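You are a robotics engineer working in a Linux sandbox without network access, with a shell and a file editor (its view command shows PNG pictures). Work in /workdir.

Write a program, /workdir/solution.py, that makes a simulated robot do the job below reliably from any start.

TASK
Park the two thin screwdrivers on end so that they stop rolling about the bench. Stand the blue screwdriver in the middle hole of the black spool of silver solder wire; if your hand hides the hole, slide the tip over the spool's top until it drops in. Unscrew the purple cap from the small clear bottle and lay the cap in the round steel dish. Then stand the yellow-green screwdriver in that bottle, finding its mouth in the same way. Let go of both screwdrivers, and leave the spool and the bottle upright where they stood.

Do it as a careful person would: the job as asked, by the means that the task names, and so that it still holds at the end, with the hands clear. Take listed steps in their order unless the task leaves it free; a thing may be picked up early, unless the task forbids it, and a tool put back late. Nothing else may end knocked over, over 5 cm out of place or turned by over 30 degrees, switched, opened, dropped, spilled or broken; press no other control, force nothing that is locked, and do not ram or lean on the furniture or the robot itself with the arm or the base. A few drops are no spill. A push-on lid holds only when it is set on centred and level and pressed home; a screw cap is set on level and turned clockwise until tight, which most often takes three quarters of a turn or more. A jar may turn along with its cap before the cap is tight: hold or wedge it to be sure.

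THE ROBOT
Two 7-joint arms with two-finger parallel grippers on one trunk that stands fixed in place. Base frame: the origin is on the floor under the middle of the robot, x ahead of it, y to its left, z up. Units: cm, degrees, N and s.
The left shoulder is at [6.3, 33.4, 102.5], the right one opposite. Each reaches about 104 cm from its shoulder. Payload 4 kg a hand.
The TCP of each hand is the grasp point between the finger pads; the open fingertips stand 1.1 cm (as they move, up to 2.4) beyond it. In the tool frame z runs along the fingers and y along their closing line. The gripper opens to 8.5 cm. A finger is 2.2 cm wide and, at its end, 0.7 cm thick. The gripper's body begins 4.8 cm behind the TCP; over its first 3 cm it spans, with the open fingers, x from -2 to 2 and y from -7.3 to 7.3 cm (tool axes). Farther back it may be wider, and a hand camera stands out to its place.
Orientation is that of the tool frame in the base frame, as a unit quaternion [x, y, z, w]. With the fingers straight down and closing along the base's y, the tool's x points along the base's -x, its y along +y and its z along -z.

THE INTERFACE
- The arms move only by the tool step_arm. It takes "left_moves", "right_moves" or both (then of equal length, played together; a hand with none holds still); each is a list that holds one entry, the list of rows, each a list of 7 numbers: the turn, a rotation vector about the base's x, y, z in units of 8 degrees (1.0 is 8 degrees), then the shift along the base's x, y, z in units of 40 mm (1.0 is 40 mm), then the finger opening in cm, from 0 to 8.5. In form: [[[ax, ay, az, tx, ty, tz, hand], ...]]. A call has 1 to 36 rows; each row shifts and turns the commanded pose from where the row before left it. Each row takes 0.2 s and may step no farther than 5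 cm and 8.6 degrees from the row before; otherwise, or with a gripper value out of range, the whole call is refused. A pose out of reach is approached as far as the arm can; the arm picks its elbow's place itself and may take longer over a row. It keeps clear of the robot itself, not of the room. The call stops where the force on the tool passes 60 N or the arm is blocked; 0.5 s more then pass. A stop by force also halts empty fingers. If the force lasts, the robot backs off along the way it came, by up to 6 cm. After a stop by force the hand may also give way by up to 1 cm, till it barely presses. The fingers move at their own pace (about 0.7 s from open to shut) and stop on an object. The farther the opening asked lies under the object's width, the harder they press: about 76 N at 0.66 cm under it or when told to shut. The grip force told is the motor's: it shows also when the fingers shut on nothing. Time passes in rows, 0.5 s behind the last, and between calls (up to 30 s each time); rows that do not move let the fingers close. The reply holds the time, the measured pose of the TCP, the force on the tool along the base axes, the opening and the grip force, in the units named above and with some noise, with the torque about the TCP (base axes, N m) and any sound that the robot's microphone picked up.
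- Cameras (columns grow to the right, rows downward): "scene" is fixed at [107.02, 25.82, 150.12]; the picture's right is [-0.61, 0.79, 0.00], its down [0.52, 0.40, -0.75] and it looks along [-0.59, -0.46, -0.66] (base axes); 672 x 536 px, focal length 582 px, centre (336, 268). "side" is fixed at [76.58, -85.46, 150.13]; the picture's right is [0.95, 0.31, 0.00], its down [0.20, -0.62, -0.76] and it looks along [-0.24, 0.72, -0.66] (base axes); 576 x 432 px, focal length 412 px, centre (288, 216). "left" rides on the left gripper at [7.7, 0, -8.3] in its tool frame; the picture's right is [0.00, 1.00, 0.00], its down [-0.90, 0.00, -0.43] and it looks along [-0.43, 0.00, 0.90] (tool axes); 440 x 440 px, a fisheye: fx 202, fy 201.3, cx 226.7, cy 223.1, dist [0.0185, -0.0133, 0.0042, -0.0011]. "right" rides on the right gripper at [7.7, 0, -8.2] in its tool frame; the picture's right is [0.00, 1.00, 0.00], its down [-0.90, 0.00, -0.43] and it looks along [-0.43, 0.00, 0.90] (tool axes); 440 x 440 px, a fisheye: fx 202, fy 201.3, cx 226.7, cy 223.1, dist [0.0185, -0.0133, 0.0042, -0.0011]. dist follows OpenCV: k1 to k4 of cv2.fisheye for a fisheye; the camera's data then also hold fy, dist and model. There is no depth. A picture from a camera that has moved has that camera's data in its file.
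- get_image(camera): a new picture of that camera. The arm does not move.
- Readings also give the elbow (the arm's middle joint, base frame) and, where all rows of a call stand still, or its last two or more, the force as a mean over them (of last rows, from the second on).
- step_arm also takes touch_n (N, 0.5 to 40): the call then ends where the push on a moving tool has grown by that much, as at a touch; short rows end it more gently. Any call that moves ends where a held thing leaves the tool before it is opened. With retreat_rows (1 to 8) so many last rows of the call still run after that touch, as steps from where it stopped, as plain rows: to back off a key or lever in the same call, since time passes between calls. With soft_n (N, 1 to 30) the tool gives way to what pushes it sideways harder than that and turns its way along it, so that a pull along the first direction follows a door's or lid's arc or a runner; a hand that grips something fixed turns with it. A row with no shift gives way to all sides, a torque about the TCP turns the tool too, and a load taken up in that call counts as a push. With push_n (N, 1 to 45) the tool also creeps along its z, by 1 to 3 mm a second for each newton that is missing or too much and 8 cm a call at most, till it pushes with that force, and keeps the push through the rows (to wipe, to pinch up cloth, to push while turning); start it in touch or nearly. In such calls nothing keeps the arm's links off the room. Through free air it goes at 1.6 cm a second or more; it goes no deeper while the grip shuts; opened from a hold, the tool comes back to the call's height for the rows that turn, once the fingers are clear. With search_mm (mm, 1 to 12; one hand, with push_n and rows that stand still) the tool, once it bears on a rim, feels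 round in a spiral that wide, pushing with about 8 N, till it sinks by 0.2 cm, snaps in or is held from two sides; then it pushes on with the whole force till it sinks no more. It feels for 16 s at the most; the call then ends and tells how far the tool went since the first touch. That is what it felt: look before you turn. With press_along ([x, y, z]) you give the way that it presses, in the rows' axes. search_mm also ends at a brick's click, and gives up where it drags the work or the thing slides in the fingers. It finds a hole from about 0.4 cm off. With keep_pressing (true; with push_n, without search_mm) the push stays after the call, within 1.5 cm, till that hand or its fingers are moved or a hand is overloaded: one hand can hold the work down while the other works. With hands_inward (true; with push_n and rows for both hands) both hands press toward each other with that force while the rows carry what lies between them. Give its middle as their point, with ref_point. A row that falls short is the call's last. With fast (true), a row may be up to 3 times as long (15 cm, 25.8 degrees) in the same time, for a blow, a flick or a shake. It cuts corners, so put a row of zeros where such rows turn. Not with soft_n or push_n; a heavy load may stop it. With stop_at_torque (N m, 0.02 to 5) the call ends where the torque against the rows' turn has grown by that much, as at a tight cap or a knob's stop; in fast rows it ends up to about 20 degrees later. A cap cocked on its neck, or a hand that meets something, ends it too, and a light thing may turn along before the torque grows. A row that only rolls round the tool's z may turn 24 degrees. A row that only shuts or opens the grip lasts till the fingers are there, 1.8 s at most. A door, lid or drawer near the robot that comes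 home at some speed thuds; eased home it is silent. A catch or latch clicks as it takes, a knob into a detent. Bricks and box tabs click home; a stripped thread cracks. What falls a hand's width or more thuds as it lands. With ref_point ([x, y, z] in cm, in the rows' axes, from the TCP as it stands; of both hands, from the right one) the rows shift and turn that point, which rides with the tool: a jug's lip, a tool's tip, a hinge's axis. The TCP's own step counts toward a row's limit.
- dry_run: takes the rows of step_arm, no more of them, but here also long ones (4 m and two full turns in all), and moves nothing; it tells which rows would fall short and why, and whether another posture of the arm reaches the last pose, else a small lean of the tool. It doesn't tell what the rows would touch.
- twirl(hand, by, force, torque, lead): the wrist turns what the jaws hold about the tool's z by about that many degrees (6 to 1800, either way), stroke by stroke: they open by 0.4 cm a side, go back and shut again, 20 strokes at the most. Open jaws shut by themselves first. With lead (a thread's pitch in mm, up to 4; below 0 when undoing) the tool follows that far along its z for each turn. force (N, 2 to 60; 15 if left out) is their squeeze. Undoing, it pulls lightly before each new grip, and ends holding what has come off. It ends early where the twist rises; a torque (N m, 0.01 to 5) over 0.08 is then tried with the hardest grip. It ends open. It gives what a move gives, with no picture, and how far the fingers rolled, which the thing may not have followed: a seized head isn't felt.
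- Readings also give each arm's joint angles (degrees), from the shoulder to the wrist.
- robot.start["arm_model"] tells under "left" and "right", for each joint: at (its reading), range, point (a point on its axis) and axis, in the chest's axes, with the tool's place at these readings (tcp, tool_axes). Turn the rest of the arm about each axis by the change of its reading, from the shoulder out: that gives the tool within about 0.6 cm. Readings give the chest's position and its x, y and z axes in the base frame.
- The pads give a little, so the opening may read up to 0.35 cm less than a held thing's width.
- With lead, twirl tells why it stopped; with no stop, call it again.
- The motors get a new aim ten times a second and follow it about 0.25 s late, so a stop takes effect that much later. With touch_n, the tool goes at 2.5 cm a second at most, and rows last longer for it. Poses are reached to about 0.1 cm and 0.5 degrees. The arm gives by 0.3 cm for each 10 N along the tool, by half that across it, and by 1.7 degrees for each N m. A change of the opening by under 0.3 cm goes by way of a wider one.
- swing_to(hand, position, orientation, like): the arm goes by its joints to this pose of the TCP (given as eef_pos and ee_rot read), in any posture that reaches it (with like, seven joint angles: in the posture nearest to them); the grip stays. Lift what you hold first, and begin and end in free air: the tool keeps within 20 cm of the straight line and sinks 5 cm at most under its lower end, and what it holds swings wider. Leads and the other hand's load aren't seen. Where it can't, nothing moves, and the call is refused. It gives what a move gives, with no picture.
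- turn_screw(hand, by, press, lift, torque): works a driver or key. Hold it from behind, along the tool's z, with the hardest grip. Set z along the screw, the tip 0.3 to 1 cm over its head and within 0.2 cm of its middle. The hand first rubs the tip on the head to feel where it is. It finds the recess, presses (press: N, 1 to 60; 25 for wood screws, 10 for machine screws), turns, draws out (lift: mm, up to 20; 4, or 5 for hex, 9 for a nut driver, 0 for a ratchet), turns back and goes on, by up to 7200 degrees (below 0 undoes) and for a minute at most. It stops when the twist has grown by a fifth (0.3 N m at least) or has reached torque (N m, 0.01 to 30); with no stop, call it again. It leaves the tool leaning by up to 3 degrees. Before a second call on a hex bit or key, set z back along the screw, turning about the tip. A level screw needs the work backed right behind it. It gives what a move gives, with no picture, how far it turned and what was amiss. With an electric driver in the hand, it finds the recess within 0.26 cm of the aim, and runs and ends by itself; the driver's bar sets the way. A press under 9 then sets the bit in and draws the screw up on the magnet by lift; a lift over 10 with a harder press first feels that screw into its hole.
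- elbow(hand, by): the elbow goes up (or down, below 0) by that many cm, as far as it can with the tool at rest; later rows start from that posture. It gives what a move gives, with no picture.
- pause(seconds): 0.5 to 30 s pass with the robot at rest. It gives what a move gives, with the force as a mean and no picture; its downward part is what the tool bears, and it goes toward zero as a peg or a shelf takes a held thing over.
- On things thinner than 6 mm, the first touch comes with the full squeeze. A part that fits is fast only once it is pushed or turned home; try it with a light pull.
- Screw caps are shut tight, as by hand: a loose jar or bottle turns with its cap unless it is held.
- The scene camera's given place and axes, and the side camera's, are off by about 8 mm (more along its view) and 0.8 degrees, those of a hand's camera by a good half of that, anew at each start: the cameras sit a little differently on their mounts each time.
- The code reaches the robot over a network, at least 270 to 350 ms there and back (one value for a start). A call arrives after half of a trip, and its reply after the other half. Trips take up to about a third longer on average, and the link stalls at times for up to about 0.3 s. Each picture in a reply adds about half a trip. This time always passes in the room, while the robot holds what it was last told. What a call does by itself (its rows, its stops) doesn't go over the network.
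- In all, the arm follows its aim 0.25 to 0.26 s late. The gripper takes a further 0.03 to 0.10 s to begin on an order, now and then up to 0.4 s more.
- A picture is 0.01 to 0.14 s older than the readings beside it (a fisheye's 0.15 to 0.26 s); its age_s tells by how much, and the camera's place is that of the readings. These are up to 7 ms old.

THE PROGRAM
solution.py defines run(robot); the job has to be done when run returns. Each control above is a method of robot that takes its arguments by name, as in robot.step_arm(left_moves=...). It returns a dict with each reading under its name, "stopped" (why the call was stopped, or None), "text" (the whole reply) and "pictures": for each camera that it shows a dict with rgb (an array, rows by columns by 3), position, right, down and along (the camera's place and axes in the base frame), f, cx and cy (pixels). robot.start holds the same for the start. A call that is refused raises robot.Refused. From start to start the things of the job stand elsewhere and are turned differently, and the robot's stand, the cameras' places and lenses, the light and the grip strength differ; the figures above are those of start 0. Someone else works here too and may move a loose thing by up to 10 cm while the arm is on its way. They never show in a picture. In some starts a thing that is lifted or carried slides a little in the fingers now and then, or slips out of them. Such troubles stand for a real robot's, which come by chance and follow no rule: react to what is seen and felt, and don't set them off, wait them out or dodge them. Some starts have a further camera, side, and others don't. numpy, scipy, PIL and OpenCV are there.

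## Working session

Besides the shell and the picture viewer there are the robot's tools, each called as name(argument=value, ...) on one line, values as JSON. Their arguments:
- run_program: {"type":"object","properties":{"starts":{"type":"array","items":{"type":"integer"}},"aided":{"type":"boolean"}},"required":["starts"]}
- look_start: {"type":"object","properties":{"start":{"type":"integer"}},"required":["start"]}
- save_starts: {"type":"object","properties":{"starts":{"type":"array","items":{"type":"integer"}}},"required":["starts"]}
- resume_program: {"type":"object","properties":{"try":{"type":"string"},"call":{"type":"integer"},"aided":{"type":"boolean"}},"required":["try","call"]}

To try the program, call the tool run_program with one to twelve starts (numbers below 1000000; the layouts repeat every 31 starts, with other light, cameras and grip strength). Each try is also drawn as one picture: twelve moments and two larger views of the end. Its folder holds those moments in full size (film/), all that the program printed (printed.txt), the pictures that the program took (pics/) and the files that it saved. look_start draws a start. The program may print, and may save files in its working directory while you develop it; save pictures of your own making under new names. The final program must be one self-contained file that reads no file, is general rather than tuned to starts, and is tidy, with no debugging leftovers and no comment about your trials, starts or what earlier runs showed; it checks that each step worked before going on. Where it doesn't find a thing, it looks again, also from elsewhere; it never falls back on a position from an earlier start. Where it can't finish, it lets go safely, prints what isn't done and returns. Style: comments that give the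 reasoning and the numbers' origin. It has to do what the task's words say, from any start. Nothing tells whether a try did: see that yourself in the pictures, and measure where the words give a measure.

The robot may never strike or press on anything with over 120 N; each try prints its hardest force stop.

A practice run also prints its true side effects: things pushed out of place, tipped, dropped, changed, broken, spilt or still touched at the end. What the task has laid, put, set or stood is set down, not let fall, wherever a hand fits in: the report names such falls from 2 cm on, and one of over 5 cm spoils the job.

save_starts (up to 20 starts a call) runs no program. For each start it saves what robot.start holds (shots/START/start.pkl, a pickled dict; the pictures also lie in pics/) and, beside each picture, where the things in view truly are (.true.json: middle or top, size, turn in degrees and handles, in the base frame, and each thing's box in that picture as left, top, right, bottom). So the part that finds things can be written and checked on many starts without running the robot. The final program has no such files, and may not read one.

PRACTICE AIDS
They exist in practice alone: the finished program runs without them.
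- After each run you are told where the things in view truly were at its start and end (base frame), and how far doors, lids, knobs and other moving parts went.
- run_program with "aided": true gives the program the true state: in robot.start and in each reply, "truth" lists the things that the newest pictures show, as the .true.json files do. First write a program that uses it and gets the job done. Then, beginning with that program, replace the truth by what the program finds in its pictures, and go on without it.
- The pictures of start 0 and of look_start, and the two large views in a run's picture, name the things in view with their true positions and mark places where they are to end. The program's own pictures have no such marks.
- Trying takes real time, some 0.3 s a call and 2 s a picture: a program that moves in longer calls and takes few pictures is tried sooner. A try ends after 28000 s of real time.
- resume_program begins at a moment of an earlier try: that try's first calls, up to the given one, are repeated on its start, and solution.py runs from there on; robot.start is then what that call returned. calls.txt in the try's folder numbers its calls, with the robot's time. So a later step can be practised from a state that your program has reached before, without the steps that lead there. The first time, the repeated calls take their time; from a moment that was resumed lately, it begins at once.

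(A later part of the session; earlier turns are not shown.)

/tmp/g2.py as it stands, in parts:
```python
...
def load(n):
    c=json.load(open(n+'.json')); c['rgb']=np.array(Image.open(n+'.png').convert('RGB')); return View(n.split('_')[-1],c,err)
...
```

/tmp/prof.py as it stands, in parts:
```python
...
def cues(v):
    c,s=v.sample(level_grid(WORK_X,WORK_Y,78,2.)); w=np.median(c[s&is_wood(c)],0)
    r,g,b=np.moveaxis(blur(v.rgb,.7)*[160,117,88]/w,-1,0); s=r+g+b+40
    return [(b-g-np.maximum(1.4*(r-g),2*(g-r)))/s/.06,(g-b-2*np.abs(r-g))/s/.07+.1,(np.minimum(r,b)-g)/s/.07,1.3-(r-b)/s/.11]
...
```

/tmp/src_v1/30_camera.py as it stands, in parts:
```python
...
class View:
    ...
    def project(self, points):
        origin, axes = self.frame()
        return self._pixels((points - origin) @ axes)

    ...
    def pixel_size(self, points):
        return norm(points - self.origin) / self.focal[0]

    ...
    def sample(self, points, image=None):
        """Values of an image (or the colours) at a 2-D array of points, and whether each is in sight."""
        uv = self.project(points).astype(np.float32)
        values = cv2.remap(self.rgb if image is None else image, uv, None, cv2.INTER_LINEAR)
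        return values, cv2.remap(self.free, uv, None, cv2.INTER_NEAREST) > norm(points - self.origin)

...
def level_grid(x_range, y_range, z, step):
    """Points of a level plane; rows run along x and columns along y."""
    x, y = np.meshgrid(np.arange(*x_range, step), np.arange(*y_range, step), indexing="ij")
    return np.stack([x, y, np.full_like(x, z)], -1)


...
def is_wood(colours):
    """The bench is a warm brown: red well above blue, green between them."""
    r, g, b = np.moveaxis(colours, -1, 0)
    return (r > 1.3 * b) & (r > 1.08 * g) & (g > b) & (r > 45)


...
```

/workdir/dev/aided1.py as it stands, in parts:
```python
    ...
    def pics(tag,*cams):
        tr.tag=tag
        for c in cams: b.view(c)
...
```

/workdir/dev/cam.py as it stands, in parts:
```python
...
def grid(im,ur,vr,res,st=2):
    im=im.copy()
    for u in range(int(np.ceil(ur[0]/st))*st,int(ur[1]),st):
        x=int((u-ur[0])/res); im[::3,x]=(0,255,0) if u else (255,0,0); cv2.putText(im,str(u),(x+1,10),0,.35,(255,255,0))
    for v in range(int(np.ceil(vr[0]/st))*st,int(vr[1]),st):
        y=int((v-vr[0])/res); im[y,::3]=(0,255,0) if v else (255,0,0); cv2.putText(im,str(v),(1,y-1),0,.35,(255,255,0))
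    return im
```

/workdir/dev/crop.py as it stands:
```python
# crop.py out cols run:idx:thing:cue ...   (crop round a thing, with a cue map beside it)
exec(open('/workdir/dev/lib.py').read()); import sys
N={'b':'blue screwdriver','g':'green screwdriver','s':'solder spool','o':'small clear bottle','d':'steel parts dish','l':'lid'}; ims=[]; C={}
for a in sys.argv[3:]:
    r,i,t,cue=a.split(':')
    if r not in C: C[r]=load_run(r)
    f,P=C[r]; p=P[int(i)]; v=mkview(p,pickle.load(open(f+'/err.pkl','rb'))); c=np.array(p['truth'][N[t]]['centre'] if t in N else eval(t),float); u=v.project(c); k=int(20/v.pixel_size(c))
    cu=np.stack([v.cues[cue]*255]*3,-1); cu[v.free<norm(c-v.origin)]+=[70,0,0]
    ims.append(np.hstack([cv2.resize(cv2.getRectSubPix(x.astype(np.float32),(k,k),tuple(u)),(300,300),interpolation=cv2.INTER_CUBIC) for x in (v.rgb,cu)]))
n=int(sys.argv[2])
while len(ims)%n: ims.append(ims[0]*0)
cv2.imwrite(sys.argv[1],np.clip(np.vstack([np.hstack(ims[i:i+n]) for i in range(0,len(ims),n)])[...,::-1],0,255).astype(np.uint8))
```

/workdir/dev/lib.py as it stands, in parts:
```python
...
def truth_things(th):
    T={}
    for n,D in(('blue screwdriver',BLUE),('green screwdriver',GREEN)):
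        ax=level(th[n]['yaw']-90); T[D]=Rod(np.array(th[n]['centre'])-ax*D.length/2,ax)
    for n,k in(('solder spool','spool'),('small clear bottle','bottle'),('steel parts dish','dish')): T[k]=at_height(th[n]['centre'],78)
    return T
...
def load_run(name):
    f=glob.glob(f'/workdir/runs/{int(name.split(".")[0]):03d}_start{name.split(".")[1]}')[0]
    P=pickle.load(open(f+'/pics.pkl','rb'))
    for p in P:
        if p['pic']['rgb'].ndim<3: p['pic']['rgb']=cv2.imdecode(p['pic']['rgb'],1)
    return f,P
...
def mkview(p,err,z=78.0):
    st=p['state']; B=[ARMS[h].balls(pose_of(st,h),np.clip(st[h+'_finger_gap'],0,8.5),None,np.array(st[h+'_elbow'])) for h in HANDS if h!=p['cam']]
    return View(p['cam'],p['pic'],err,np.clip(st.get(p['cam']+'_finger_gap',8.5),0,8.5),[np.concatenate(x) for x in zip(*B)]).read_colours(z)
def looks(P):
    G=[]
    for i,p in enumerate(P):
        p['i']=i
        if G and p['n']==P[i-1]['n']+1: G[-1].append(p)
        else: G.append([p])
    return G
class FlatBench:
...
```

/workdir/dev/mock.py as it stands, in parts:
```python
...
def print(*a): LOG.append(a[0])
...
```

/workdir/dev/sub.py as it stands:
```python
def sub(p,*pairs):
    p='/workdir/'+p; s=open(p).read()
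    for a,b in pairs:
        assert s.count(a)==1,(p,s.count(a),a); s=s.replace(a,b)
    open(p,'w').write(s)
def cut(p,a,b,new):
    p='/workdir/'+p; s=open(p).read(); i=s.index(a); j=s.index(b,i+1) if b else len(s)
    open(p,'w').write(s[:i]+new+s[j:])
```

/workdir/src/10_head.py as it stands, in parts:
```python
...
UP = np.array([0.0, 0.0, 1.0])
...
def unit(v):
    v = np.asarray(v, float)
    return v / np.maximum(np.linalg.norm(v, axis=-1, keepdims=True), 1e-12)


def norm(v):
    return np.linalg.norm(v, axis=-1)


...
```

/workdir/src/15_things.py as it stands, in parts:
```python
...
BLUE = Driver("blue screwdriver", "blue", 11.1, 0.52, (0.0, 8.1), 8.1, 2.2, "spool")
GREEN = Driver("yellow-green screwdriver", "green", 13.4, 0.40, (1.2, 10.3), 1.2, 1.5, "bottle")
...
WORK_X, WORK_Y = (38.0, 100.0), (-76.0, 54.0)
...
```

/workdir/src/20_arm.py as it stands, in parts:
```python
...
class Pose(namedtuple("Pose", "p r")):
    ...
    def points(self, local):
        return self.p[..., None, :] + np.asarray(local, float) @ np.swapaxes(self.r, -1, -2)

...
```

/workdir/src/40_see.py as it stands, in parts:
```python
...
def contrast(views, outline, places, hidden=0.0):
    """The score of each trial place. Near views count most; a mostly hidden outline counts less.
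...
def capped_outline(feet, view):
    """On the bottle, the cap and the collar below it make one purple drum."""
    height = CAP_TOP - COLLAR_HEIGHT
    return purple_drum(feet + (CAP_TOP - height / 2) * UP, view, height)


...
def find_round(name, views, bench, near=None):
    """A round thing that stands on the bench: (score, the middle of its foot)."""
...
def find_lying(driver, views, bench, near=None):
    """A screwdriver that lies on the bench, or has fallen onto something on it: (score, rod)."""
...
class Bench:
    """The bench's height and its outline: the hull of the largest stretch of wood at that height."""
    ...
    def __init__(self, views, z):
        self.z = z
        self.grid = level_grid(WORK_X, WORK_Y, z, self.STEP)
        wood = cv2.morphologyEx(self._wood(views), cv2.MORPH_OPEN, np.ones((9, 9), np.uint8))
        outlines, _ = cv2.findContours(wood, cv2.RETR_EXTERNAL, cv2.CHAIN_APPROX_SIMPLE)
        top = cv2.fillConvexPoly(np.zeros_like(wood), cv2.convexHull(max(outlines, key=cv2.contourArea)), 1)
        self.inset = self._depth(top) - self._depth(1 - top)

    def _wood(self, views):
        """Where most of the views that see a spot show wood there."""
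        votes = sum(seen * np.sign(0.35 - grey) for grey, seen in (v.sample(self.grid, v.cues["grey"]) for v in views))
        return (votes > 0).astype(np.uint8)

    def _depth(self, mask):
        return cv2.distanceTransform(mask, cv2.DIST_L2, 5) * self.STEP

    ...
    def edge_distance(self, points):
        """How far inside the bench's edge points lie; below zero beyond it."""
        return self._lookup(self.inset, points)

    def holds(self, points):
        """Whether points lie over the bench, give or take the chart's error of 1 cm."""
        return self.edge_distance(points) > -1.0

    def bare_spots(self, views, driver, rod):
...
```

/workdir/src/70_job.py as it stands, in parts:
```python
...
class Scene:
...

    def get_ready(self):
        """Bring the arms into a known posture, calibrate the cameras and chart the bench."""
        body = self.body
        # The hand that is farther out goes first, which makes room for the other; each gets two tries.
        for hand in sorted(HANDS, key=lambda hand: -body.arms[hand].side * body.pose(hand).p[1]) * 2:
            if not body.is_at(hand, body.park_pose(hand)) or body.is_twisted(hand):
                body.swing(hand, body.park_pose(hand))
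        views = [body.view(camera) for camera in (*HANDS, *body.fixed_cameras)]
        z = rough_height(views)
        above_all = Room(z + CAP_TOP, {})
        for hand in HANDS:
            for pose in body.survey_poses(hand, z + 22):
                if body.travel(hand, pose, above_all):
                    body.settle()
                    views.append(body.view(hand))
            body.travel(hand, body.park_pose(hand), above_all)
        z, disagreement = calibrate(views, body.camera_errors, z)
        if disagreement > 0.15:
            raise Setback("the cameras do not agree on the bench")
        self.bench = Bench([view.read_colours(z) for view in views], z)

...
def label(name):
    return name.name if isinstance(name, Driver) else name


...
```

run_program(starts=[101,102,103,104,105,106,107,108,109,110,111,112], aided=true)

```text
start 101: the program ran to its end; ended at 513 s after 312 calls; force stops 0; side effects: none; picture: runs/023_start101/film.png
truly, at the start (base frame, cm): blue screwdriver middle [54.2, -3.9, 78.5], turned -2.0 degrees; solder spool middle [58.4, 7.5, 79.4], turned 170.0 degrees; small clear bottle middle [72.4, -28.5, 83.6], turned 41.0 degrees; steel parts dish middle [72.7, -56.6, 80.1], turned 149.0 degrees; green screwdriver middle [57.8, -26.3, 78.4], turned 54.0 degrees
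truly, at the end (base frame, cm): blue screwdriver middle [58.4, 9.0, 83.1], turned -31.0 degrees; solder spool middle [58.4, 7.5, 79.4], turned 170.0 degrees; small clear bottle middle [72.2, -28.7, 83.6], turned 41.0 degrees; steel parts dish middle [72.7, -56.6, 80.1], turned 149.0 degrees; green screwdriver middle [72.4, -29.1, 85.1], turned -95.0 degrees; usb plug middle [84.6, 56.5, 110.0], turned 108.0 degrees; earbud middle [86.7, 55.3, 112.1], turned 130.0 degrees; thick usb cable middle [84.9, 55.9, 121.7]; lid middle [72.9, -56.7, 79.3], turned 8.0 degrees; earbud middle [87.6, 55.3, 120.3], turned 127.0 degrees; earphone cable middle [86.9, 55.4, 122.1]; usb plug middle [86.0, 57.1, 121.7], turned 139.0 degrees; charging cable middle [88.6, 20.6, 78.2]; neckband pod middle [88.0, 61.5, 105.9], turned 141.0 degrees; usb plug middle [92.7, 58.4, 106.6], turned 129.0 degrees
truly, parts that move: charger switch turns from -9 (shut) to 9 (open) degrees: -9 at the start, -9 to -9 on the way, -9 at the end; top bench drawer unit drawer slides from 0 (shut) to 273 (open) mm: 0 at the start, 0 to 0 on the way, 0 at the end
Setback: the left hand has lost what it held.
Done: both screwdrivers stand and the cap lies in the dish.
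calls 312 pics 83 cpu 27

start 102: the program ran to its end; ended at 681 s after 462 calls; force stops 0; side effects: none; picture: runs/023_start102/film.png
truly, at the start (base frame, cm): blue screwdriver middle [72.4, 21.1, 78.5], turned 61.0 degrees; solder spool middle [77.0, 12.6, 79.4], turned 145.0 degrees; small clear bottle middle [63.0, -29.7, 83.6], turned -177.0 degrees; steel parts dish middle [77.3, -37.0, 80.1], turned -136.0 degrees; green screwdriver middle [76.4, -10.0, 78.4], turned -55.0 degrees; lid middle [63.0, -29.7, 88.6], turned -177.0 degrees
truly, at the end (base frame, cm): blue screwdriver middle [77.4, 13.9, 83.2], turned -55.0 degrees; solder spool middle [77.0, 12.5, 79.4], turned 145.0 degrees; small clear bottle middle [62.9, -29.7, 83.6], turned -177.0 degrees; steel parts dish middle [77.3, -37.0, 80.1], turned -136.0 degrees; green screwdriver middle [62.9, -29.2, 85.1], turned -135.0 degrees; lid middle [77.7, -37.1, 79.3], turned 93.0 degrees; usb plug middle [89.6, 61.5, 110.0], turned 108.0 degrees; charging cable middle [93.6, 25.6, 78.2]
truly, parts that move: top bench drawer unit drawer slides from 0 (shut) to 273 (open) mm: 0 at the start, 0 to 0 on the way, 0 at the end; charger switch turns from -9 (shut) to 9 (open) degrees: -9 at the start, -9 to -9 on the way, -9 at the end
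Setback: the left hand has lost what it held.
Setback: the right hand has lost what it held.
Setback: the left hand has lost what it held.
Setback: the left hand has lost what it held.
Done: both screwdrivers stand and the cap lies in the dish.
calls 462 pics 134 cpu 48

start 103: the program ran to its end; ended at 522 s after 318 calls; force stops 0; side effects: none; picture: runs/023_start103/film.png
truly, at the start (base frame, cm): blue screwdriver middle [65.5, 11.1, 78.5], turned 28.0 degrees; solder spool middle [80.0, 5.9, 79.4], turned 168.0 degrees; small clear bottle middle [66.5, -21.6, 83.6], turned 45.0 degrees; steel parts dish middle [69.2, -35.9, 80.1], turned -91.0 degrees; green screwdriver middle [77.7, -8.7, 78.4], turned 117.0 degrees
truly, at the end (base frame, cm): blue screwdriver middle [81.2, 6.8, 83.1], turned -87.0 degrees; solder spool middle [80.0, 5.9, 79.4], turned 168.0 degrees; small clear bottle middle [66.6, -21.7, 83.6], turned 45.0 degrees; steel parts dish middle [69.2, -35.9, 80.1], turned -91.0 degrees; green screwdriver middle [66.3, -21.4, 85.1], turned -129.0 degrees; lid middle [69.3, -35.7, 79.3], turned 26.0 degrees; usb plug middle [89.6, 61.5, 110.0], turned 108.0 degrees; charging cable middle [93.6, 25.6, 78.2]; earbud middle [91.7, 60.3, 112.1], turned 130.0 degrees
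truly, parts that move: charger switch turns from -9 (shut) to 9 (open) degrees: -9 at the start, -9 to -9 on the way, -9 at the end; top bench drawer unit drawer slides from 0 (shut) to 273 (open) mm: 0 at the start, 0 to 0 on the way, 0 at the end
Setback: the right hand has lost what it held.
Done: both screwdrivers stand and the cap lies in the dish.
calls 318 pics 83 cpu 29

start 104: the program ran to its end; ended at 599 s after 389 calls; force stops 0; side effects: none; picture: runs/023_start104/film.png
truly, at the start (base frame, cm): blue screwdriver middle [63.1, -16.0, 78.5], turned 76.0 degrees; solder spool middle [62.6, 13.9, 79.4], turned -10.0 degrees; small clear bottle middle [61.8, -38.8, 83.6], turned 24.0 degrees; steel parts dish middle [76.0, -54.7, 80.1], turned -93.0 degrees; green screwdriver middle [75.3, -25.5, 78.4], turned -100.0 degrees; lid middle [61.8, -38.8, 88.6], turned 24.0 degrees
truly, at the end (base frame, cm): blue screwdriver middle [63.4, 12.6, 83.1], turned -172.0 degrees; solder spool middle [62.6, 13.9, 79.4], turned -10.0 degrees; small clear bottle middle [61.7, -38.8, 83.6], turned 23.0 degrees; steel parts dish middle [76.0, -54.7, 80.1], turned -93.0 degrees; green screwdriver middle [61.5, -38.4, 85.1], turned -150.0 degrees; lid middle [76.1, -54.8, 79.3], turned -97.0 degrees; usb plug middle [84.6, 61.5, 110.0], turned 108.0 degrees; charging cable middle [88.6, 25.6, 78.2]; thick usb cable middle [84.9, 60.9, 121.7]; usb plug middle [86.0, 62.1, 121.7], turned 139.0 degrees
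truly, parts that move: charger switch turns from -9 (shut) to 9 (open) degrees: -9 at the start, -9 to -9 on the way, -9 at the end; top bench drawer unit drawer slides from 0 (shut) to 273 (open) mm: 0 at the start, 0 to 0 on the way, 0 at the end; heater knob turns from 0 (shut) to 120 (open) degrees: 0 at the start, 0 to 0 on the way, 0 at the end
Setback: the blue screwdriver has moved.
Setback: the left hand has lost what it held.
Done: both screwdrivers stand and the cap lies in the dish.
calls 389 pics 104 cpu 41

start 105: the program ran to its end; ended at 473 s after 290 calls; force stops 0; side effects: none; picture: runs/023_start105/film.png
truly, at the start (base frame, cm): blue screwdriver middle [69.1, 18.9, 78.5], turned -44.0 degrees; solder spool middle [80.2, 7.2, 79.4], turned 36.0 degrees; small clear bottle middle [59.7, -39.5, 83.6], turned 107.0 degrees; steel parts dish middle [74.2, -44.4, 80.1], turned -25.0 degrees; green screwdriver middle [76.6, -26.4, 78.4], turned 27.0 degrees; lid middle [59.7, -39.5, 88.6], turned 107.0 degrees
truly, at the end (base frame, cm): blue screwdriver middle [81.7, 7.3, 83.2], turned -52.0 degrees; solder spool middle [80.2, 7.2, 79.4], turned 36.0 degrees; small clear bottle middle [59.7, -39.5, 83.6], turned 107.0 degrees; steel parts dish middle [74.2, -44.4, 80.1], turned -25.0 degrees; green screwdriver middle [59.7, -39.8, 85.1], turned -29.0 degrees; lid middle [74.3, -44.6, 79.3], turned 46.0 degrees
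truly, parts that move: top bench drawer unit drawer slides from 0 (shut) to 273 (open) mm: 0 at the start, 0 to 0 on the way, 0 at the end; charger switch turns from -9 (shut) to 9 (open) degrees: -9 at the start, -9 to -9 on the way, -9 at the end
Done: both screwdrivers stand and the cap lies in the dish.
calls 290 pics 74 cpu 23

start 106: the program ran to its end; ended at 529 s after 348 calls; force stops 0; side effects: none; picture: runs/023_start106/film.png
truly, at the start (base frame, cm): blue screwdriver middle [63.8, 2.1, 78.5], turned 110.0 degrees; solder spool middle [74.1, 1.0, 79.4], turned -75.0 degrees; small clear bottle middle [77.4, -19.2, 83.6], turned 12.0 degrees; steel parts dish middle [77.1, -37.2, 80.1], turned -150.0 degrees; green screwdriver middle [66.5, -18.7, 78.4], turned -170.0 degrees
truly, at the end (base frame, cm): blue screwdriver middle [75.4, 1.7, 83.2], turned -159.0 degrees; solder spool middle [74.1, 1.0, 79.4], turned -75.0 degrees; small clear bottle middle [77.2, -19.3, 83.6], turned 10.0 degrees; steel parts dish middle [77.1, -37.2, 80.1], turned -150.0 degrees; green screwdriver middle [77.5, -19.7, 85.1], turned -150.0 degrees; lid middle [76.7, -37.7, 79.3], turned -90.0 degrees; charging cable middle [93.6, 25.6, 78.2]
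truly, parts that move: charger switch turns from -9 (shut) to 9 (open) degrees: -9 at the start, -9 to -9 on the way, -9 at the end
Done: both screwdrivers stand and the cap lies in the dish.
calls 348 pics 74 cpu 22

start 107: the program ran to its end; ended at 484 s after 298 calls; force stops 0; side effects: none; picture: runs/023_start107/film.png
truly, at the start (base frame, cm): blue screwdriver middle [55.7, -21.2, 78.5], turned -126.0 degrees; solder spool middle [64.2, 21.1, 79.4], turned -102.0 degrees; small clear bottle middle [74.2, -30.0, 83.6], turned 97.0 degrees; steel parts dish middle [71.3, -46.1, 80.1], turned -68.0 degrees; green screwdriver middle [66.6, -5.1, 78.4], turned 45.0 degrees; lid middle [74.2, -30.0, 88.6], turned 97.0 degrees
truly, at the end (base frame, cm): blue screwdriver middle [65.6, 20.5, 83.2], turned -123.0 degrees; solder spool middle [64.2, 21.1, 79.4], turned -102.0 degrees; small clear bottle middle [74.2, -30.2, 83.6], turned 95.0 degrees; steel parts dish middle [71.3, -46.1, 80.1], turned -68.0 degrees; green screwdriver middle [73.9, -30.6, 85.1], turned -30.0 degrees; lid middle [71.4, -46.3, 79.3], turned 82.0 degrees; charging cable middle [88.6, 30.6, 78.2]
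truly, parts that move: charger switch turns from -9 (shut) to 9 (open) degrees: -9 at the start, -9 to -9 on the way, -9 at the end; heater knob turns from 0 (shut) to 120 (open) degrees: 0 at the start, 0 to 0 on the way, 0 at the end
Done: both screwdrivers stand and the cap lies in the dish.
calls 298 pics 77 cpu 25

start 108: the program ran to its end; ended at 560 s after 390 calls; force stops 0; side effects: none; picture: runs/023_start108/film.png
truly, at the start (base frame, cm): blue screwdriver middle [73.0, -5.8, 78.5], turned 64.0 degrees; solder spool middle [59.9, 5.2, 79.4], turned 150.0 degrees; small clear bottle middle [55.2, -23.3, 83.6], turned 23.0 degrees; steel parts dish middle [69.9, -39.8, 80.1], turned -75.0 degrees; green screwdriver middle [63.2, -19.7, 78.4], turned 156.0 degrees; lid middle [55.2, -23.3, 88.6], turned 23.0 degrees
truly, at the end (base frame, cm): blue screwdriver middle [58.7, 6.1, 83.1], turned 14.0 degrees; solder spool middle [59.9, 5.2, 79.4], turned 151.0 degrees; small clear bottle middle [55.2, -23.3, 83.6], turned 23.0 degrees; steel parts dish middle [69.9, -39.8, 80.1], turned -75.0 degrees; green screwdriver middle [63.2, -19.7, 78.4], turned 156.0 degrees; lid middle [55.2, -23.3, 88.6], turned 23.0 degrees; usb plug middle [84.6, 61.5, 110.0], turned 108.0 degrees; charging cable middle [88.6, 25.6, 78.2]; earbud middle [86.7, 60.3, 112.1], turned 130.0 degrees
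truly, parts that move: charger switch turns from -9 (shut) to 9 (open) degrees: -9 at the start, -9 to -9 on the way, -9 at the end
Setback: the bottle is not where it was.
Setback: the bottle is not where it was.
Setback: the bottle is not where it was.
Setback: the bottle is not where it was.
Setback: the bottle is not where it was.
Setback: the bottle is not where it was.
Setback: the bottle is not where it was.
Setback: the bottle is not where it was.
Setback: the bottle is not where it was.
Setback: the bottle is not where it was.
Not done: unscrew the cap; lay the cap in the dish; stand the yellow-green screwdriver in the bottle.
calls 390 pics 133 cpu 55

start 109: the program ran to its end; ended at 553 s after 369 calls; force stops 0; side effects: none; picture: runs/023_start109/film.png
truly, at the start (base frame, cm): blue screwdriver middle [66.6, 8.5, 78.5], turned 58.0 degrees; solder spool middle [60.1, 18.1, 79.4], turned -144.0 degrees; small clear bottle middle [59.8, -22.5, 83.6], turned 48.0 degrees; steel parts dish middle [63.9, -39.7, 80.1], turned -89.0 degrees; green screwdriver middle [80.7, -12.2, 78.4], turned -24.0 degrees; lid middle [59.8, -22.5, 88.6], turned 48.0 degrees
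truly, at the end (base frame, cm): blue screwdriver middle [60.3, 19.6, 83.1], turned -56.0 degrees; solder spool middle [60.1, 18.1, 79.4], turned -144.0 degrees; small clear bottle middle [59.7, -22.5, 83.6], turned 48.0 degrees; steel parts dish middle [63.9, -39.7, 80.1], turned -89.0 degrees; green screwdriver middle [59.3, -22.8, 85.1], turned 1.0 degrees; lid middle [63.9, -39.4, 79.3], turned 34.0 degrees; charging cable middle [93.6, 25.6, 78.2]
truly, parts that move: charger switch turns from -9 (shut) to 9 (open) degrees: -9 at the start, -9 to -9 on the way, -9 at the end
Setback: the left hand has lost what it held.
Done: both screwdrivers stand and the cap lies in the dish.
calls 369 pics 98 cpu 33

start 110: the program ran to its end; ended at 472 s after 287 calls; force stops 0; side effects: none; picture: runs/023_start110/film.png
truly, at the start (base frame, cm): blue screwdriver middle [79.0, -20.9, 78.5], turned 46.0 degrees; solder spool middle [67.9, 9.8, 79.4], turned 5.0 degrees; small clear bottle middle [60.7, -4.9, 83.6], turned -131.0 degrees; steel parts dish middle [79.4, -44.0, 80.1], turned 18.0 degrees; green screwdriver middle [68.1, -15.8, 78.4], turned 159.0 degrees; lid middle [60.7, -4.9, 88.6], turned -131.0 degrees
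truly, at the end (base frame, cm): blue screwdriver middle [68.2, 11.3, 83.2], turned -26.0 degrees; solder spool middle [67.9, 9.8, 79.4], turned 5.0 degrees; small clear bottle middle [60.7, -4.9, 83.6], turned -131.0 degrees; steel parts dish middle [79.4, -44.0, 80.1], turned 18.0 degrees; green screwdriver middle [60.3, -4.6, 85.1], turned -130.0 degrees; lid middle [79.2, -43.9, 79.3], turned -70.0 degrees; usb plug middle [89.6, 61.5, 110.0], turned 108.0 degrees; earbud middle [91.7, 60.3, 112.1], turned 130.0 degrees; charging cable middle [93.6, 25.6, 78.2]
truly, parts that move: charger switch turns from -9 (shut) to 9 (open) degrees: -9 at the start, -9 to -9 on the way, -9 at the end; top bench drawer unit drawer slides from 0 (shut) to 273 (open) mm: 0 at the start, 0 to 0 on the way, 0 at the end; heater knob turns from 0 (shut) to 120 (open) degrees: 0 at the start, 0 to 0 on the way, 0 at the end
Done: both screwdrivers stand and the cap lies in the dish.
calls 287 pics 74 cpu 24

start 111: the program ran to its end; ended at 490 s after 303 calls; force stops 0; side effects: none; picture: runs/023_start111/film.png
truly, at the start (base frame, cm): blue screwdriver middle [64.8, -22.6, 78.5], turned 75.0 degrees; solder spool middle [67.7, 28.3, 79.4], turned 61.0 degrees; small clear bottle middle [59.1, -9.8, 83.6], turned -122.0 degrees; steel parts dish middle [65.2, -43.9, 80.1], turned 160.0 degrees; green screwdriver middle [57.3, 9.8, 78.4], turned 167.0 degrees; lid middle [59.1, -9.8, 88.6], turned -122.0 degrees
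truly, at the end (base frame, cm): blue screwdriver middle [67.9, 26.8, 83.2], turned -161.0 degrees; solder spool middle [67.7, 28.3, 79.4], turned 61.0 degrees; small clear bottle middle [59.0, -9.9, 83.6], turned -122.0 degrees; steel parts dish middle [65.2, -43.9, 80.1], turned 160.0 degrees; green screwdriver middle [58.8, -9.6, 85.1], turned -120.0 degrees; lid middle [65.4, -43.8, 79.3], turned -151.0 degrees; usb plug middle [84.6, 61.5, 110.0], turned 108.0 degrees; charging cable middle [88.6, 25.6, 78.2]; earbud middle [86.7, 60.3, 112.1], turned 130.0 degrees; thick usb cable middle [84.9, 60.9, 121.7]; earbud middle [87.6, 60.3, 120.3], turned 127.0 degrees
truly, parts that move: charger switch turns from -9 (shut) to 9 (open) degrees: -9 at the start, -9 to -9 on the way, -9 at the end; top bench drawer unit drawer slides from 0 (shut) to 273 (open) mm: 0 at the start, 0 to 0 on the way, 0 at the end
Setback: the blue screwdriver has moved.
Done: both screwdrivers stand and the cap lies in the dish.
calls 303 pics 83 cpu 34

start 112: the program ran to its end; ended at 612 s after 387 calls; force stops 0; side effects: none; picture: runs/023_start112/film.png
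truly, at the start (base frame, cm): blue screwdriver middle [72.0, 33.4, 78.5], turned 130.0 degrees; solder spool middle [69.1, 13.2, 79.4], turned 65.0 degrees; small clear bottle middle [79.3, -19.6, 83.6], turned 71.0 degrees; steel parts dish middle [73.9, -35.3, 80.1], turned 91.0 degrees; green screwdriver middle [84.5, 1.0, 78.4], turned -75.0 degrees; lid middle [79.3, -19.6, 88.6], turned 71.0 degrees
truly, at the end (base frame, cm): blue screwdriver middle [69.6, 11.7, 83.1], turned -140.0 degrees; solder spool middle [69.1, 13.2, 79.4], turned 65.0 degrees; small clear bottle middle [79.5, -19.8, 83.6], turned 73.0 degrees; steel parts dish middle [73.9, -35.3, 80.1], turned 91.0 degrees; green screwdriver middle [79.0, -19.9, 85.1], turned -88.0 degrees; lid middle [74.0, -35.4, 79.3], turned -3.0 degrees
truly, parts that move: charger switch turns from -9 (shut) to 9 (open) degrees: -9 at the start, -9 to -9 on the way, -9 at the end; top bench drawer unit drawer slides from 0 (shut) to 273 (open) mm: 0 at the start, 0 to 0 on the way, 0 at the end
Setback: the blue screwdriver has moved.
Done: both screwdrivers stand and the cap lies in the dish.
calls 387 pics 101 cpu 35
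```

```bash
cd /workdir && sed -n '/Next: unscrew/,$p' runs/023_start108/trace.txt | grep "find bottle\|pics\|PRINT\|step_\|>>" | head -60 | sed 's/ q \[[^]]*\]//' | cut -c1-160
```

```text
[113] PRINT Next: unscrew the cap.
[113] >> uncap 
[113] >> reach_for_bottle 
[114]   step_ l 1  t 194.3 [59.04, 30.03, 106.65] F [0.34, 0.01, 0.02] g 7.51  
[115]   step_ l 6  t 196.5 [58.63, 13.81, 102.2] F [0.6, 0.1, -0.2] g 7.51  
[116]   step_ l 5  t 198.4 [58.21, -1.34, 98.26] F [0.6, -0.3, -0.9] g 7.51  
[118]   step_ l 6  t 202.5 [57.98, -15.96, 94.62] F [-0.3, 0.8, 1.3] g 7.51  
[124]   pics 34 (le ri sc) reach_for_bottle
[124]    find bottle near (0.60 [ 55.37 -23.33  77.95] True)
[125]   step_ l 3  t 210.1 [58.08, -15.91, 86.23] F [-0.7, 0.1, 0.1] g 7.51  
[130]   pics 37 (le ri sc) reach_for_bottle
[130]    find bottle near (0.19 [ 55.76 -21.57  77.95] True)
[130] PRINT Setback: the bottle is not where it was.
[130] >> survey 
[131]   step_ l 6  t 215.8 [58.06, -2.5, 92.39] F [-0.8, 0.6, 0.2] g 7.51  
[132]   step_ l 6  t 217.9 [58.63, 15.42, 100.14] F [0.7, -0.1, 0.3] g 7.51  
[133]   step_ l 6  t 220.0 [59.03, 30.02, 106.75] F [0.2, -0.3, 0.7] g 7.51  
[134]   step_ l 1  t 221.2 [59.1, 30.07, 106.71] F [0.41, -0.13, -0.12] g 8.51  
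[138]   pics 40 (le ri sc) survey
[138]    find bottle near (0.61 [ 55.37 -23.4   77.95] True)
[138] PRINT Next: unscrew the cap.
[138] >> uncap 
[138] >> reach_for_bottle 
[139]   step_ l 1  t 227.8 [59.1, 30.06, 106.7] F [0.35, 0.05, -0.25] g 7.51  
[140]   step_ l 6  t 229.8 [58.64, 13.78, 102.58] F [0.4, 0.4, 0.1] g 7.51  
[141]   step_ l 5  t 231.9 [58.22, -1.42, 98.61] F [0.1, -0.2, -0.3] g 7.51  
[142]   step_ l 6  t 234.0 [58.03, -15.92, 94.72] F [0.6, 0.4, 0.3] g 7.51  
[147]   pics 43 (le ri sc) reach_for_bottle
[147]    find bottle near (0.59 [ 55.38 -23.34  77.95] True)
[148]   step_ l 3  t 239.2 [57.97, -16.35, 86.36] F [0.1, -0.3, 0.3] g 7.51  
[153]   pics 46 (le ri sc) reach_for_bottle
[153]    find bottle near (0.16 [ 55.91 -20.47  77.95] True)
[153] PRINT Setback: the bottle is not where it was.
[153] >> survey 
[154]   step_ l 6  t 244.8 [58.24, -2.63, 92.19] F [0.2, -0.1, -0.1] g 7.51  
[155]   step_ l 6  t 246.9 [58.52, 15.12, 99.97] F [1.1, 0.0, -0.5] g 7.51  
[156]   step_ l 6  t 248.9 [58.9, 29.99, 106.4] F [-0.2, -0.1, 0.3] g 7.51  
[157]   step_ l 1  t 250.2 [58.9, 29.97, 106.41] F [0.02, 0.21, -0.1] g 8.51  
[161]   pics 49 (le ri sc) survey
[161]    find bottle near (0.60 [ 55.38 -23.35  77.95] True)
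[161] PRINT Next: unscrew the cap.
[161] >> uncap 
[161] >> reach_for_bottle 
[162]   step_ l 1  t 256.5 [58.9, 29.97, 106.4] F [-0.15, 0.19, 0.0] g 7.53  
[163]   step_ l 6  t 258.6 [58.39, 13.81, 102.25] F [0.1, 0.4, 0.3] g 7.53  
[164]   step_ l 5  t 260.7 [58.27, -1.48, 98.38] F [0.4, 0.5, 0.3] g 7.53  
[165]   step_ l 6  t 263.0 [57.79, -16.24, 94.47] F [0.1, -0.2, 0.6] g 7.53  
[170]   pics 52 (le ri sc) reach_for_bottle
[170]    find bottle near (0.58 [ 55.4  -23.3   77.95] True)
[171]   step_ l 3  t 268.1 [57.97, -16.04, 86.29] F [0.0, -0.4, 0.1] g 7.53  
[176]   pics 55 (le ri sc) reach_for_bottle
[176]    find bottle near (0.18 [ 55.75 -21.56  77.95] True)
[176] PRINT Setback: the bottle is not where it was.
[176] >> survey 
[177]   step_ l 6  t 273.9 [58.33, -2.65, 92.15] F [-1.3, 0.7, 0.7] g 7.53  
[178]   step_ l 6  t 276.7 [58.53, 15.08, 99.77] F [-0.1, -0.5, 0.0] g 7.53  
[180]   step_ l 6  t 280.1 [58.7, 29.84, 106.56] F [-0.5, 0.1, 0.0] g 7.53  
[181]   step_ l 1  t 282.1 [58.76, 29.92, 106.64] F [-0.03, 0.08, 0.04] g 8.49  
[185]   pics 58 (le ri sc) survey
[185]    find bottle near (0.51 [ 55.4  -23.36  77.95] True)
```

```bash
cd /workdir && python3 dev/crop.py /tmp/c.png 2 23.108:34:l:purple 23.108:37:l:purple 23.108:38:l:purple 23.108:39:l:purple; cat > /tmp/t.py <<'E'
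exec(open('/workdir/dev/lib.py').read())
f,P=load_run('23.108'); err=pickle.load(open(f+'/err.pkl','rb'))
for i,p in enumerate(P[:43]):
    v=mkview(p,err); colours, seen = v.sample(level_grid(WORK_X, WORK_Y, 78, 2.0)); wood = colours[seen & is_wood(colours)]
    if i>27 or i<8: print(i,p['cam'],seen.sum(),len(wood),np.median(wood,0))
c=cv2.imread('/tmp/c.png'); a=np.hstack([cv2.resize(P[i]['pic']['rgb'],(400,400)) for i in (34,37,38)])[...,::-1]
cv2.imwrite('/tmp/c.png',np.vstack([c,a]))
E
python3 /tmp/t.py
```

```text
0 scene 1292 385 [151.32 123.38 104.3 ]
1 right 1447 948 [197.45 154.26 121.14]
2 left 1328 783 [162.97 127.96 102.65]
3 side 1732 1217 [159.33 118.62  90.5 ]
4 left 1318 946 [167.88 132.74 106.44]
5 right 1576 1181 [165.22 127.86  99.16]
6 scene 1226 395 [153.07 124.9  105.67]
7 left 1517 793 [166.31 130.41 104.95]
28 left 1148 521 [159.65 127.68 105.88]
29 right 728 488 [173.74 135.27 105.43]
30 scene 771 335 [142.79 114.35  98.02]
31 left 1321 951 [163.42 128.5  103.37]
32 right 1585 1185 [167.83 129.78 100.93]
33 scene 1226 397 [153.71 125.18 105.88]
34 left 746 218 [155.26 122.3   98.42]
35 right 1312 944 [147.08 112.06  87.25]
36 scene 941 370 [148.99 119.69 102.36]
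37 left 826 233 [142.39 112.    90.64]
38 right 1348 961 [143.53 109.    84.82]
39 scene 1017 354 [148.07 118.27 100.05]
40 left 1319 949 [157.94 124.28  99.95]
41 right 1585 1184 [160.81 124.12  96.4 ]
42 scene 1224 395 [153.69 125.06 106.06]
```

View /tmp/c.png

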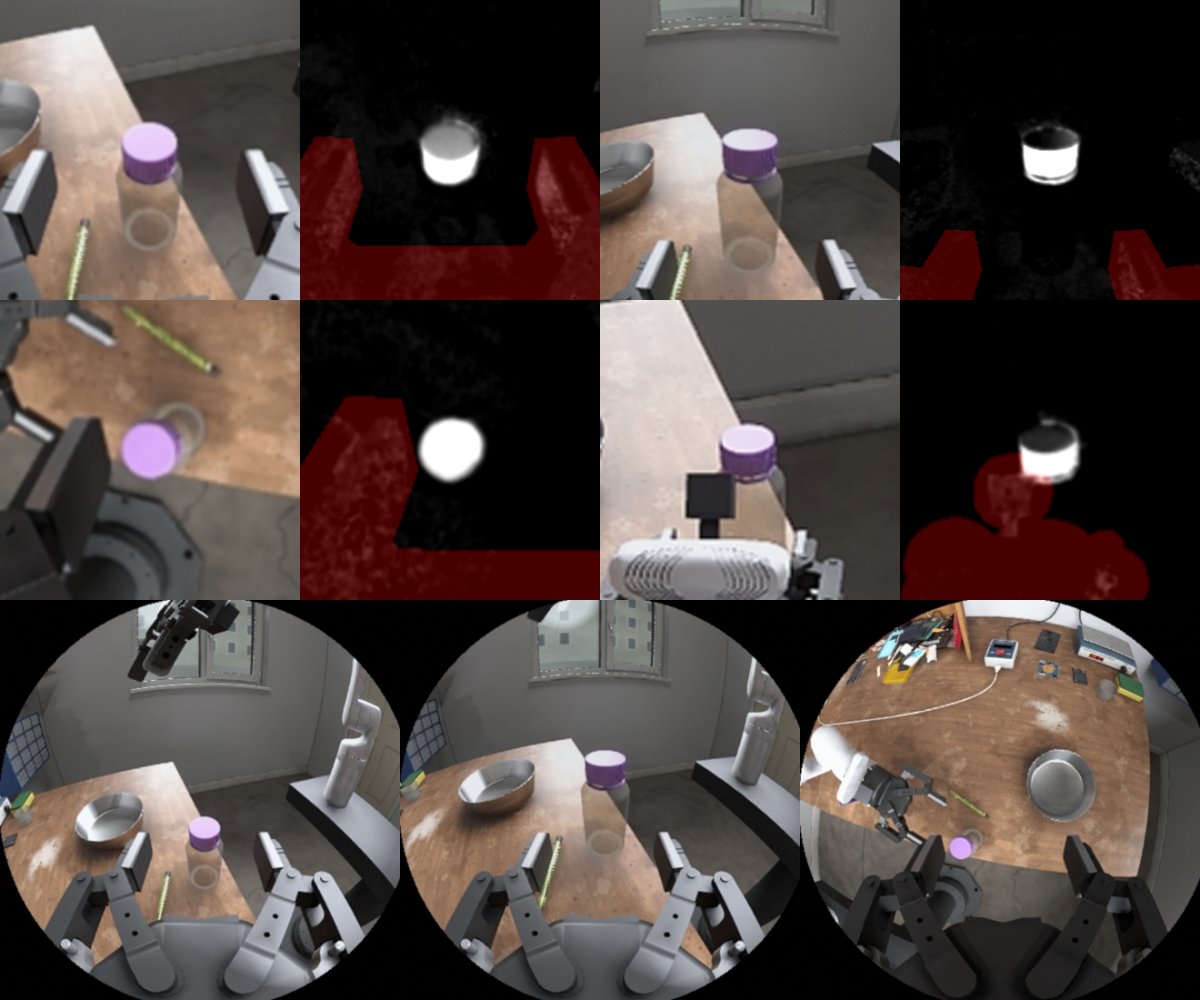

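```bash
cd /workdir && grep calibrate runs/023_start1*/trace.txt; cat > /tmp/t.py <<'E'
exec(open('/workdir/dev/lib.py').read())
f,P=load_run('23.108'); err=pickle.load(open(f+'/err.pkl','rb')); print(err)
t=np.array([[55.2,-23.3,78]]); row=[]
for i in (34,37,38,39):
    v=mkview(P[i],err); print(i,contrast([v],capped_outline,t),find_round('capped bottle',[v],FlatBench(),t[0]))
    m=t[0]+10.3*UP; c=v.project(m); h=int(4/v.pixel_size(m)); k=300/(2*h)
    M=np.array([[k,0,-k*(c[0]-h)],[0,k,-k*(c[1]-h)]]); im=cv2.warpAffine(v.rgb,M,(300,300),flags=cv2.INTER_CUBIC).clip(0,255).astype(np.uint8)
    E=capped_outline(t,v)[0]
    for q in v.project((E.inside[0]+E.outside[0])/2): cv2.circle(im,tuple((M@[*q,1]).astype(int)),2,(255,255,0),-1)
    row.append(im); print(v.sample((t+11.5*UP)[None])[0])
V=[mkview(P[i],err) for i in (37,38,39)]; print(contrast(V,capped_outline,t))
cv2.imwrite('/tmp/c.png',np.hstack(row)[...,::-1])
E
python3 /tmp/t.py
```

```text
runs/023_start101/trace.txt:[46]    calibrate (77.98 0.03) 2.0s
runs/023_start102/trace.txt:[47]    calibrate (77.89 0.03) 2.0s
runs/023_start103/trace.txt:[50]    calibrate (77.97 0.03) 1.8s
runs/023_start104/trace.txt:[49]    calibrate (77.97 0.04) 1.6s
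runs/023_start105/trace.txt:[50]    calibrate (77.97 0.03) 1.7s
runs/023_start106/trace.txt:[50]    calibrate (78.03 0.03) 1.7s
runs/023_start107/trace.txt:[47]    calibrate (78.00 0.03) 1.8s
runs/023_start108/trace.txt:[47]    calibrate (77.95 0.03) 1.5s
runs/023_start109/trace.txt:[47]    calibrate (77.92 0.03) 1.6s
runs/023_start110/trace.txt:[48]    calibrate (77.92 0.03) 1.7s
runs/023_start111/trace.txt:[47]    calibrate (77.99 0.04) 1.6s
runs/023_start112/trace.txt:[46]    calibrate (77.94 0.03) 1.7s
{'left': array([ 0.29, -0.09, -0.69, -0.05,  0.22,  0.1 ]), 'right': array([ 0.25, -0.06, -0.35, -0.32,  0.03, -0.16]), 'scene': array([ 0.05,  0.05, -0.45, -0.44,  0.83, -0.75])}
34 [0.56] (0.5592245662298755, array([ 55.19, -23.34,  78.  ]))
[[[234.78 207.12 249.34]]]
37 [0.42] (0.42900123237386245, array([ 55.17, -23.24,  78.  ]))
[[[226. 223. 233.]]]
38 [0.79] (0.8147446901616467, array([ 55.31, -23.34,  78.  ]))
[[[218.61 171.91 248.61]]]
39 [0.32] (0.4025614871915245, array([ 55.1 , -23.64,  78.  ]))
[[[233.91 221.19 241.93]]]
[0.5]
```

View /tmp/c.png

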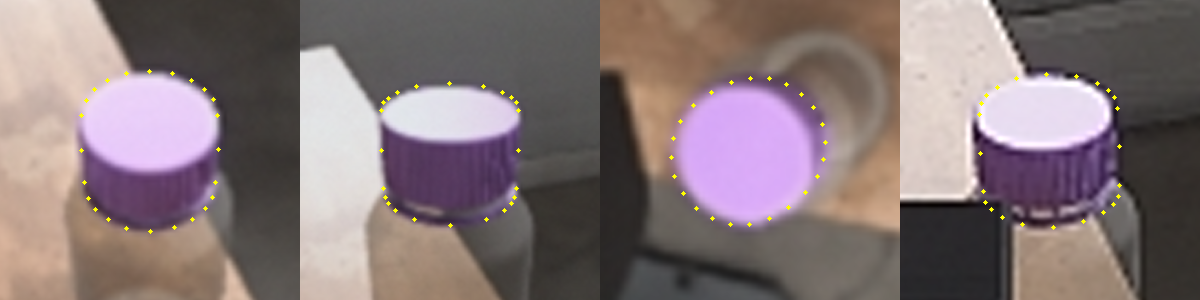

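```bash
cd /workdir && cat > /tmp/t.py <<'E'
exec(open('/workdir/dev/lib.py').read())
f,P=load_run('23.108'); err=pickle.load(open(f+'/err.pkl','rb'))
B=Bench([mkview(p,err) for p in P if p['tag']=='get_ready'],77.95)
t=np.array([55.2,-23.3,78]); print(B.edge_distance(t))
V=[mkview(P[i],err) for i in (37,38,39)]
print(find_round('capped bottle',V,B,np.array([55.37,-23.33,87])),find_round('capped bottle',V,FlatBench(),np.array([55.37,-23.33,87])))
ims=[]
for name in ['23.108','23.101','23.107','23.111']:
    f,P=load_run(name); err=pickle.load(open(f+'/err.pkl','rb')); W=[mkview(p,err) for p in P if p['tag']=='get_ready']; B=Bench(W,78)
    S=[v.sample(B.grid) for v in W]; mean=sum(c*s[...,None] for c,s in S)/(sum(s for c,s in S)[...,None]+1e-6)
    ims.append(np.hstack([mean,np.stack([B._wood(W)*255,(B.inset>0)*255,B.inset*0],-1)]))
cv2.imwrite('/tmp/c.png',cv2.resize(np.vstack(ims)[...,::-1].astype(np.uint8),None,fx=2,fy=2))
E
python3 /tmp/t.py
```

```text
-2.0
(0.1910698176643848, array([ 55.78, -21.53,  77.95])) (0.49997714842850643, array([ 55.17, -23.35,  78.  ]))
```

View /tmp/c.png

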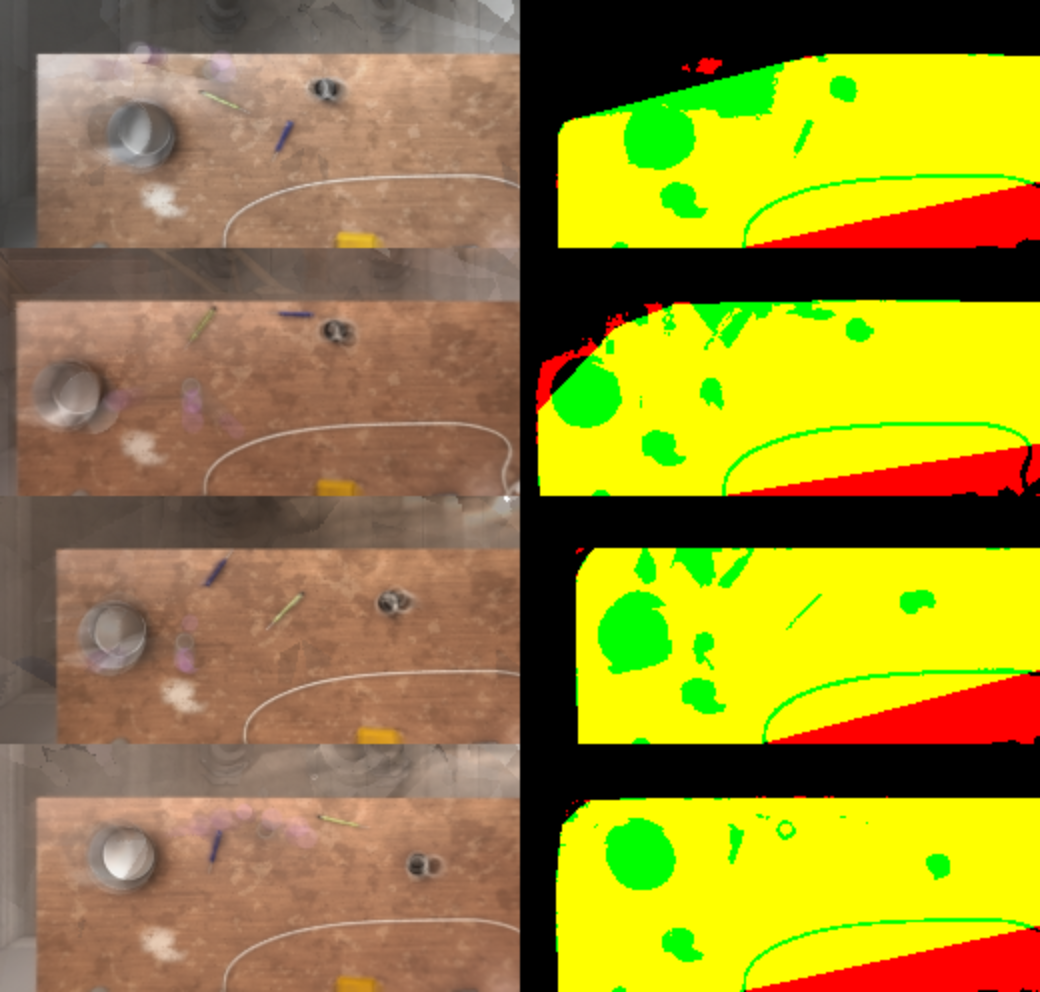

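```bash
cd /workdir && cat > /tmp/e.py <<'E'
exec(open('/workdir/dev/sub.py').read())
sub('src/40_see.py',
('''        self.inset = self._depth(top) - self._depth(1 - top)
''','''        self.inset = self._depth(top) - self._depth(1 - top)
        self.box = self.grid[top > 0, :2].min(0) - 1.0, self.grid[top > 0, :2].max(0) + 1.0
'''),
('''        """Where most of the views that see a spot show wood there."""
        votes = sum(seen * np.sign(0.35 - grey) for grey, seen in (v.sample(self.grid, v.cues["grey"]) for v in views))
''','''        """Where the views agree on wood. Steep ones count most, since glare greys it at a slant."""
        votes = 0.0
        for view in views:
            grey, seen = view.sample(self.grid, view.cues["grey"])
            votes += seen * np.sign(0.35 - grey) * unit(view.origin - self.grid)[..., 2] ** 4
'''),
('''        """Whether points lie over the bench, give or take the chart's error of 1 cm."""
        return self.edge_distance(points) > -1.0
''','''        """Whether points may lie over the bench. Glare can cut a corner off its outline, so this goes by a box."""
        return ((self.box[0] < points[..., :2]) & (points[..., :2] < self.box[1])).all(-1)
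'''))
E
python3 /tmp/e.py; cat > dev/exp10.py <<'E'
# first survey of all logged runs: chart and finds, anywhere, without the side camera
exec(open('/workdir/dev/lib.py').read()); import sys
ims=[]; k=int(sys.argv[1]); S={}
for f in sorted(glob.glob('/workdir/runs/01[2689]_*')+glob.glob('/workdir/runs/02[0134-9]_*'))[k::2]:
    if not os.path.exists(f+'/pics.pkl'): continue
    name=f[14:17]+'.'+f.split('start')[1]; f,P=load_run(name); err=pickle.load(open(f+'/err.pkl','rb'))
    W=[mkview(p,err) for p in P if p['tag']=='get_ready' and p['cam']!='side']; B=Bench(W,78)
    Z=[v.sample(B.grid) for v in W]; mean=sum(c*s[...,None] for c,s in Z)/(sum(s for c,s in Z)[...,None]+1e-6); mean[abs(B.inset)<.6]=[255,255,0]; ims.append(mean)
    g=next(g for g in looks(P) if g[0]['tag']=='survey'); V=[mkview(p,err) for p in g if p['cam']!='side']; T=truth_things(g[-1]['truth'])
    for n in('spool','dish','capped bottle',BLUE,GREEN):
        if isinstance(n,Driver): s,p=find_lying(n,V,B); e=99 if p is None else norm(p.butt-T[n].butt)
        else: s,p=find_round(n,V,B); e=99 if p is None else norm(p-T[n.split()[-1]])
        S.setdefault(label(n),[]).append((s,e))
        if e>.7 or s<.5: print(name,label(n),'%.2f %.1f'%(s,e))
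for n,a in S.items(): a=np.array(a); print(n,len(a),a[:,0].min().round(2),a[:,1].max().round(2))
pickle.dump(ims,open(f'/tmp/ims{k}.pkl','wb'))
E
export OMP_NUM_THREADS=1 OPENBLAS_NUM_THREADS=1; python3 dev/exp10.py 0 & python3 dev/exp10.py 1; wait; python3 -c "
import pickle,cv2,numpy as np
I=pickle.load(open('/tmp/ims0.pkl','rb'))+pickle.load(open('/tmp/ims1.pkl','rb'))
while len(I)%6: I.append(I[0]*0)
cv2.imwrite('/tmp/c.png',cv2.resize(np.vstack([np.hstack(I[i:i+6]) for i in range(0,len(I),6)])[...,::-1].astype(np.uint8),None,fx=.8,fy=.8,interpolation=cv2.INTER_AREA))"
```

```text
spool 29 0.71 0.13
dish 29 0.5 0.42
capped bottle 29 0.62 0.16
blue screwdriver 29 0.61 0.35
yellow-green screwdriver 29 0.64 0.5
023.108 yellow-green screwdriver 0.49 57.0
spool 29 0.7 0.15
dish 29 0.53 0.44
capped bottle 29 0.63 0.17
blue screwdriver 29 0.66 0.33
yellow-green screwdriver 29 0.49 57.0
```

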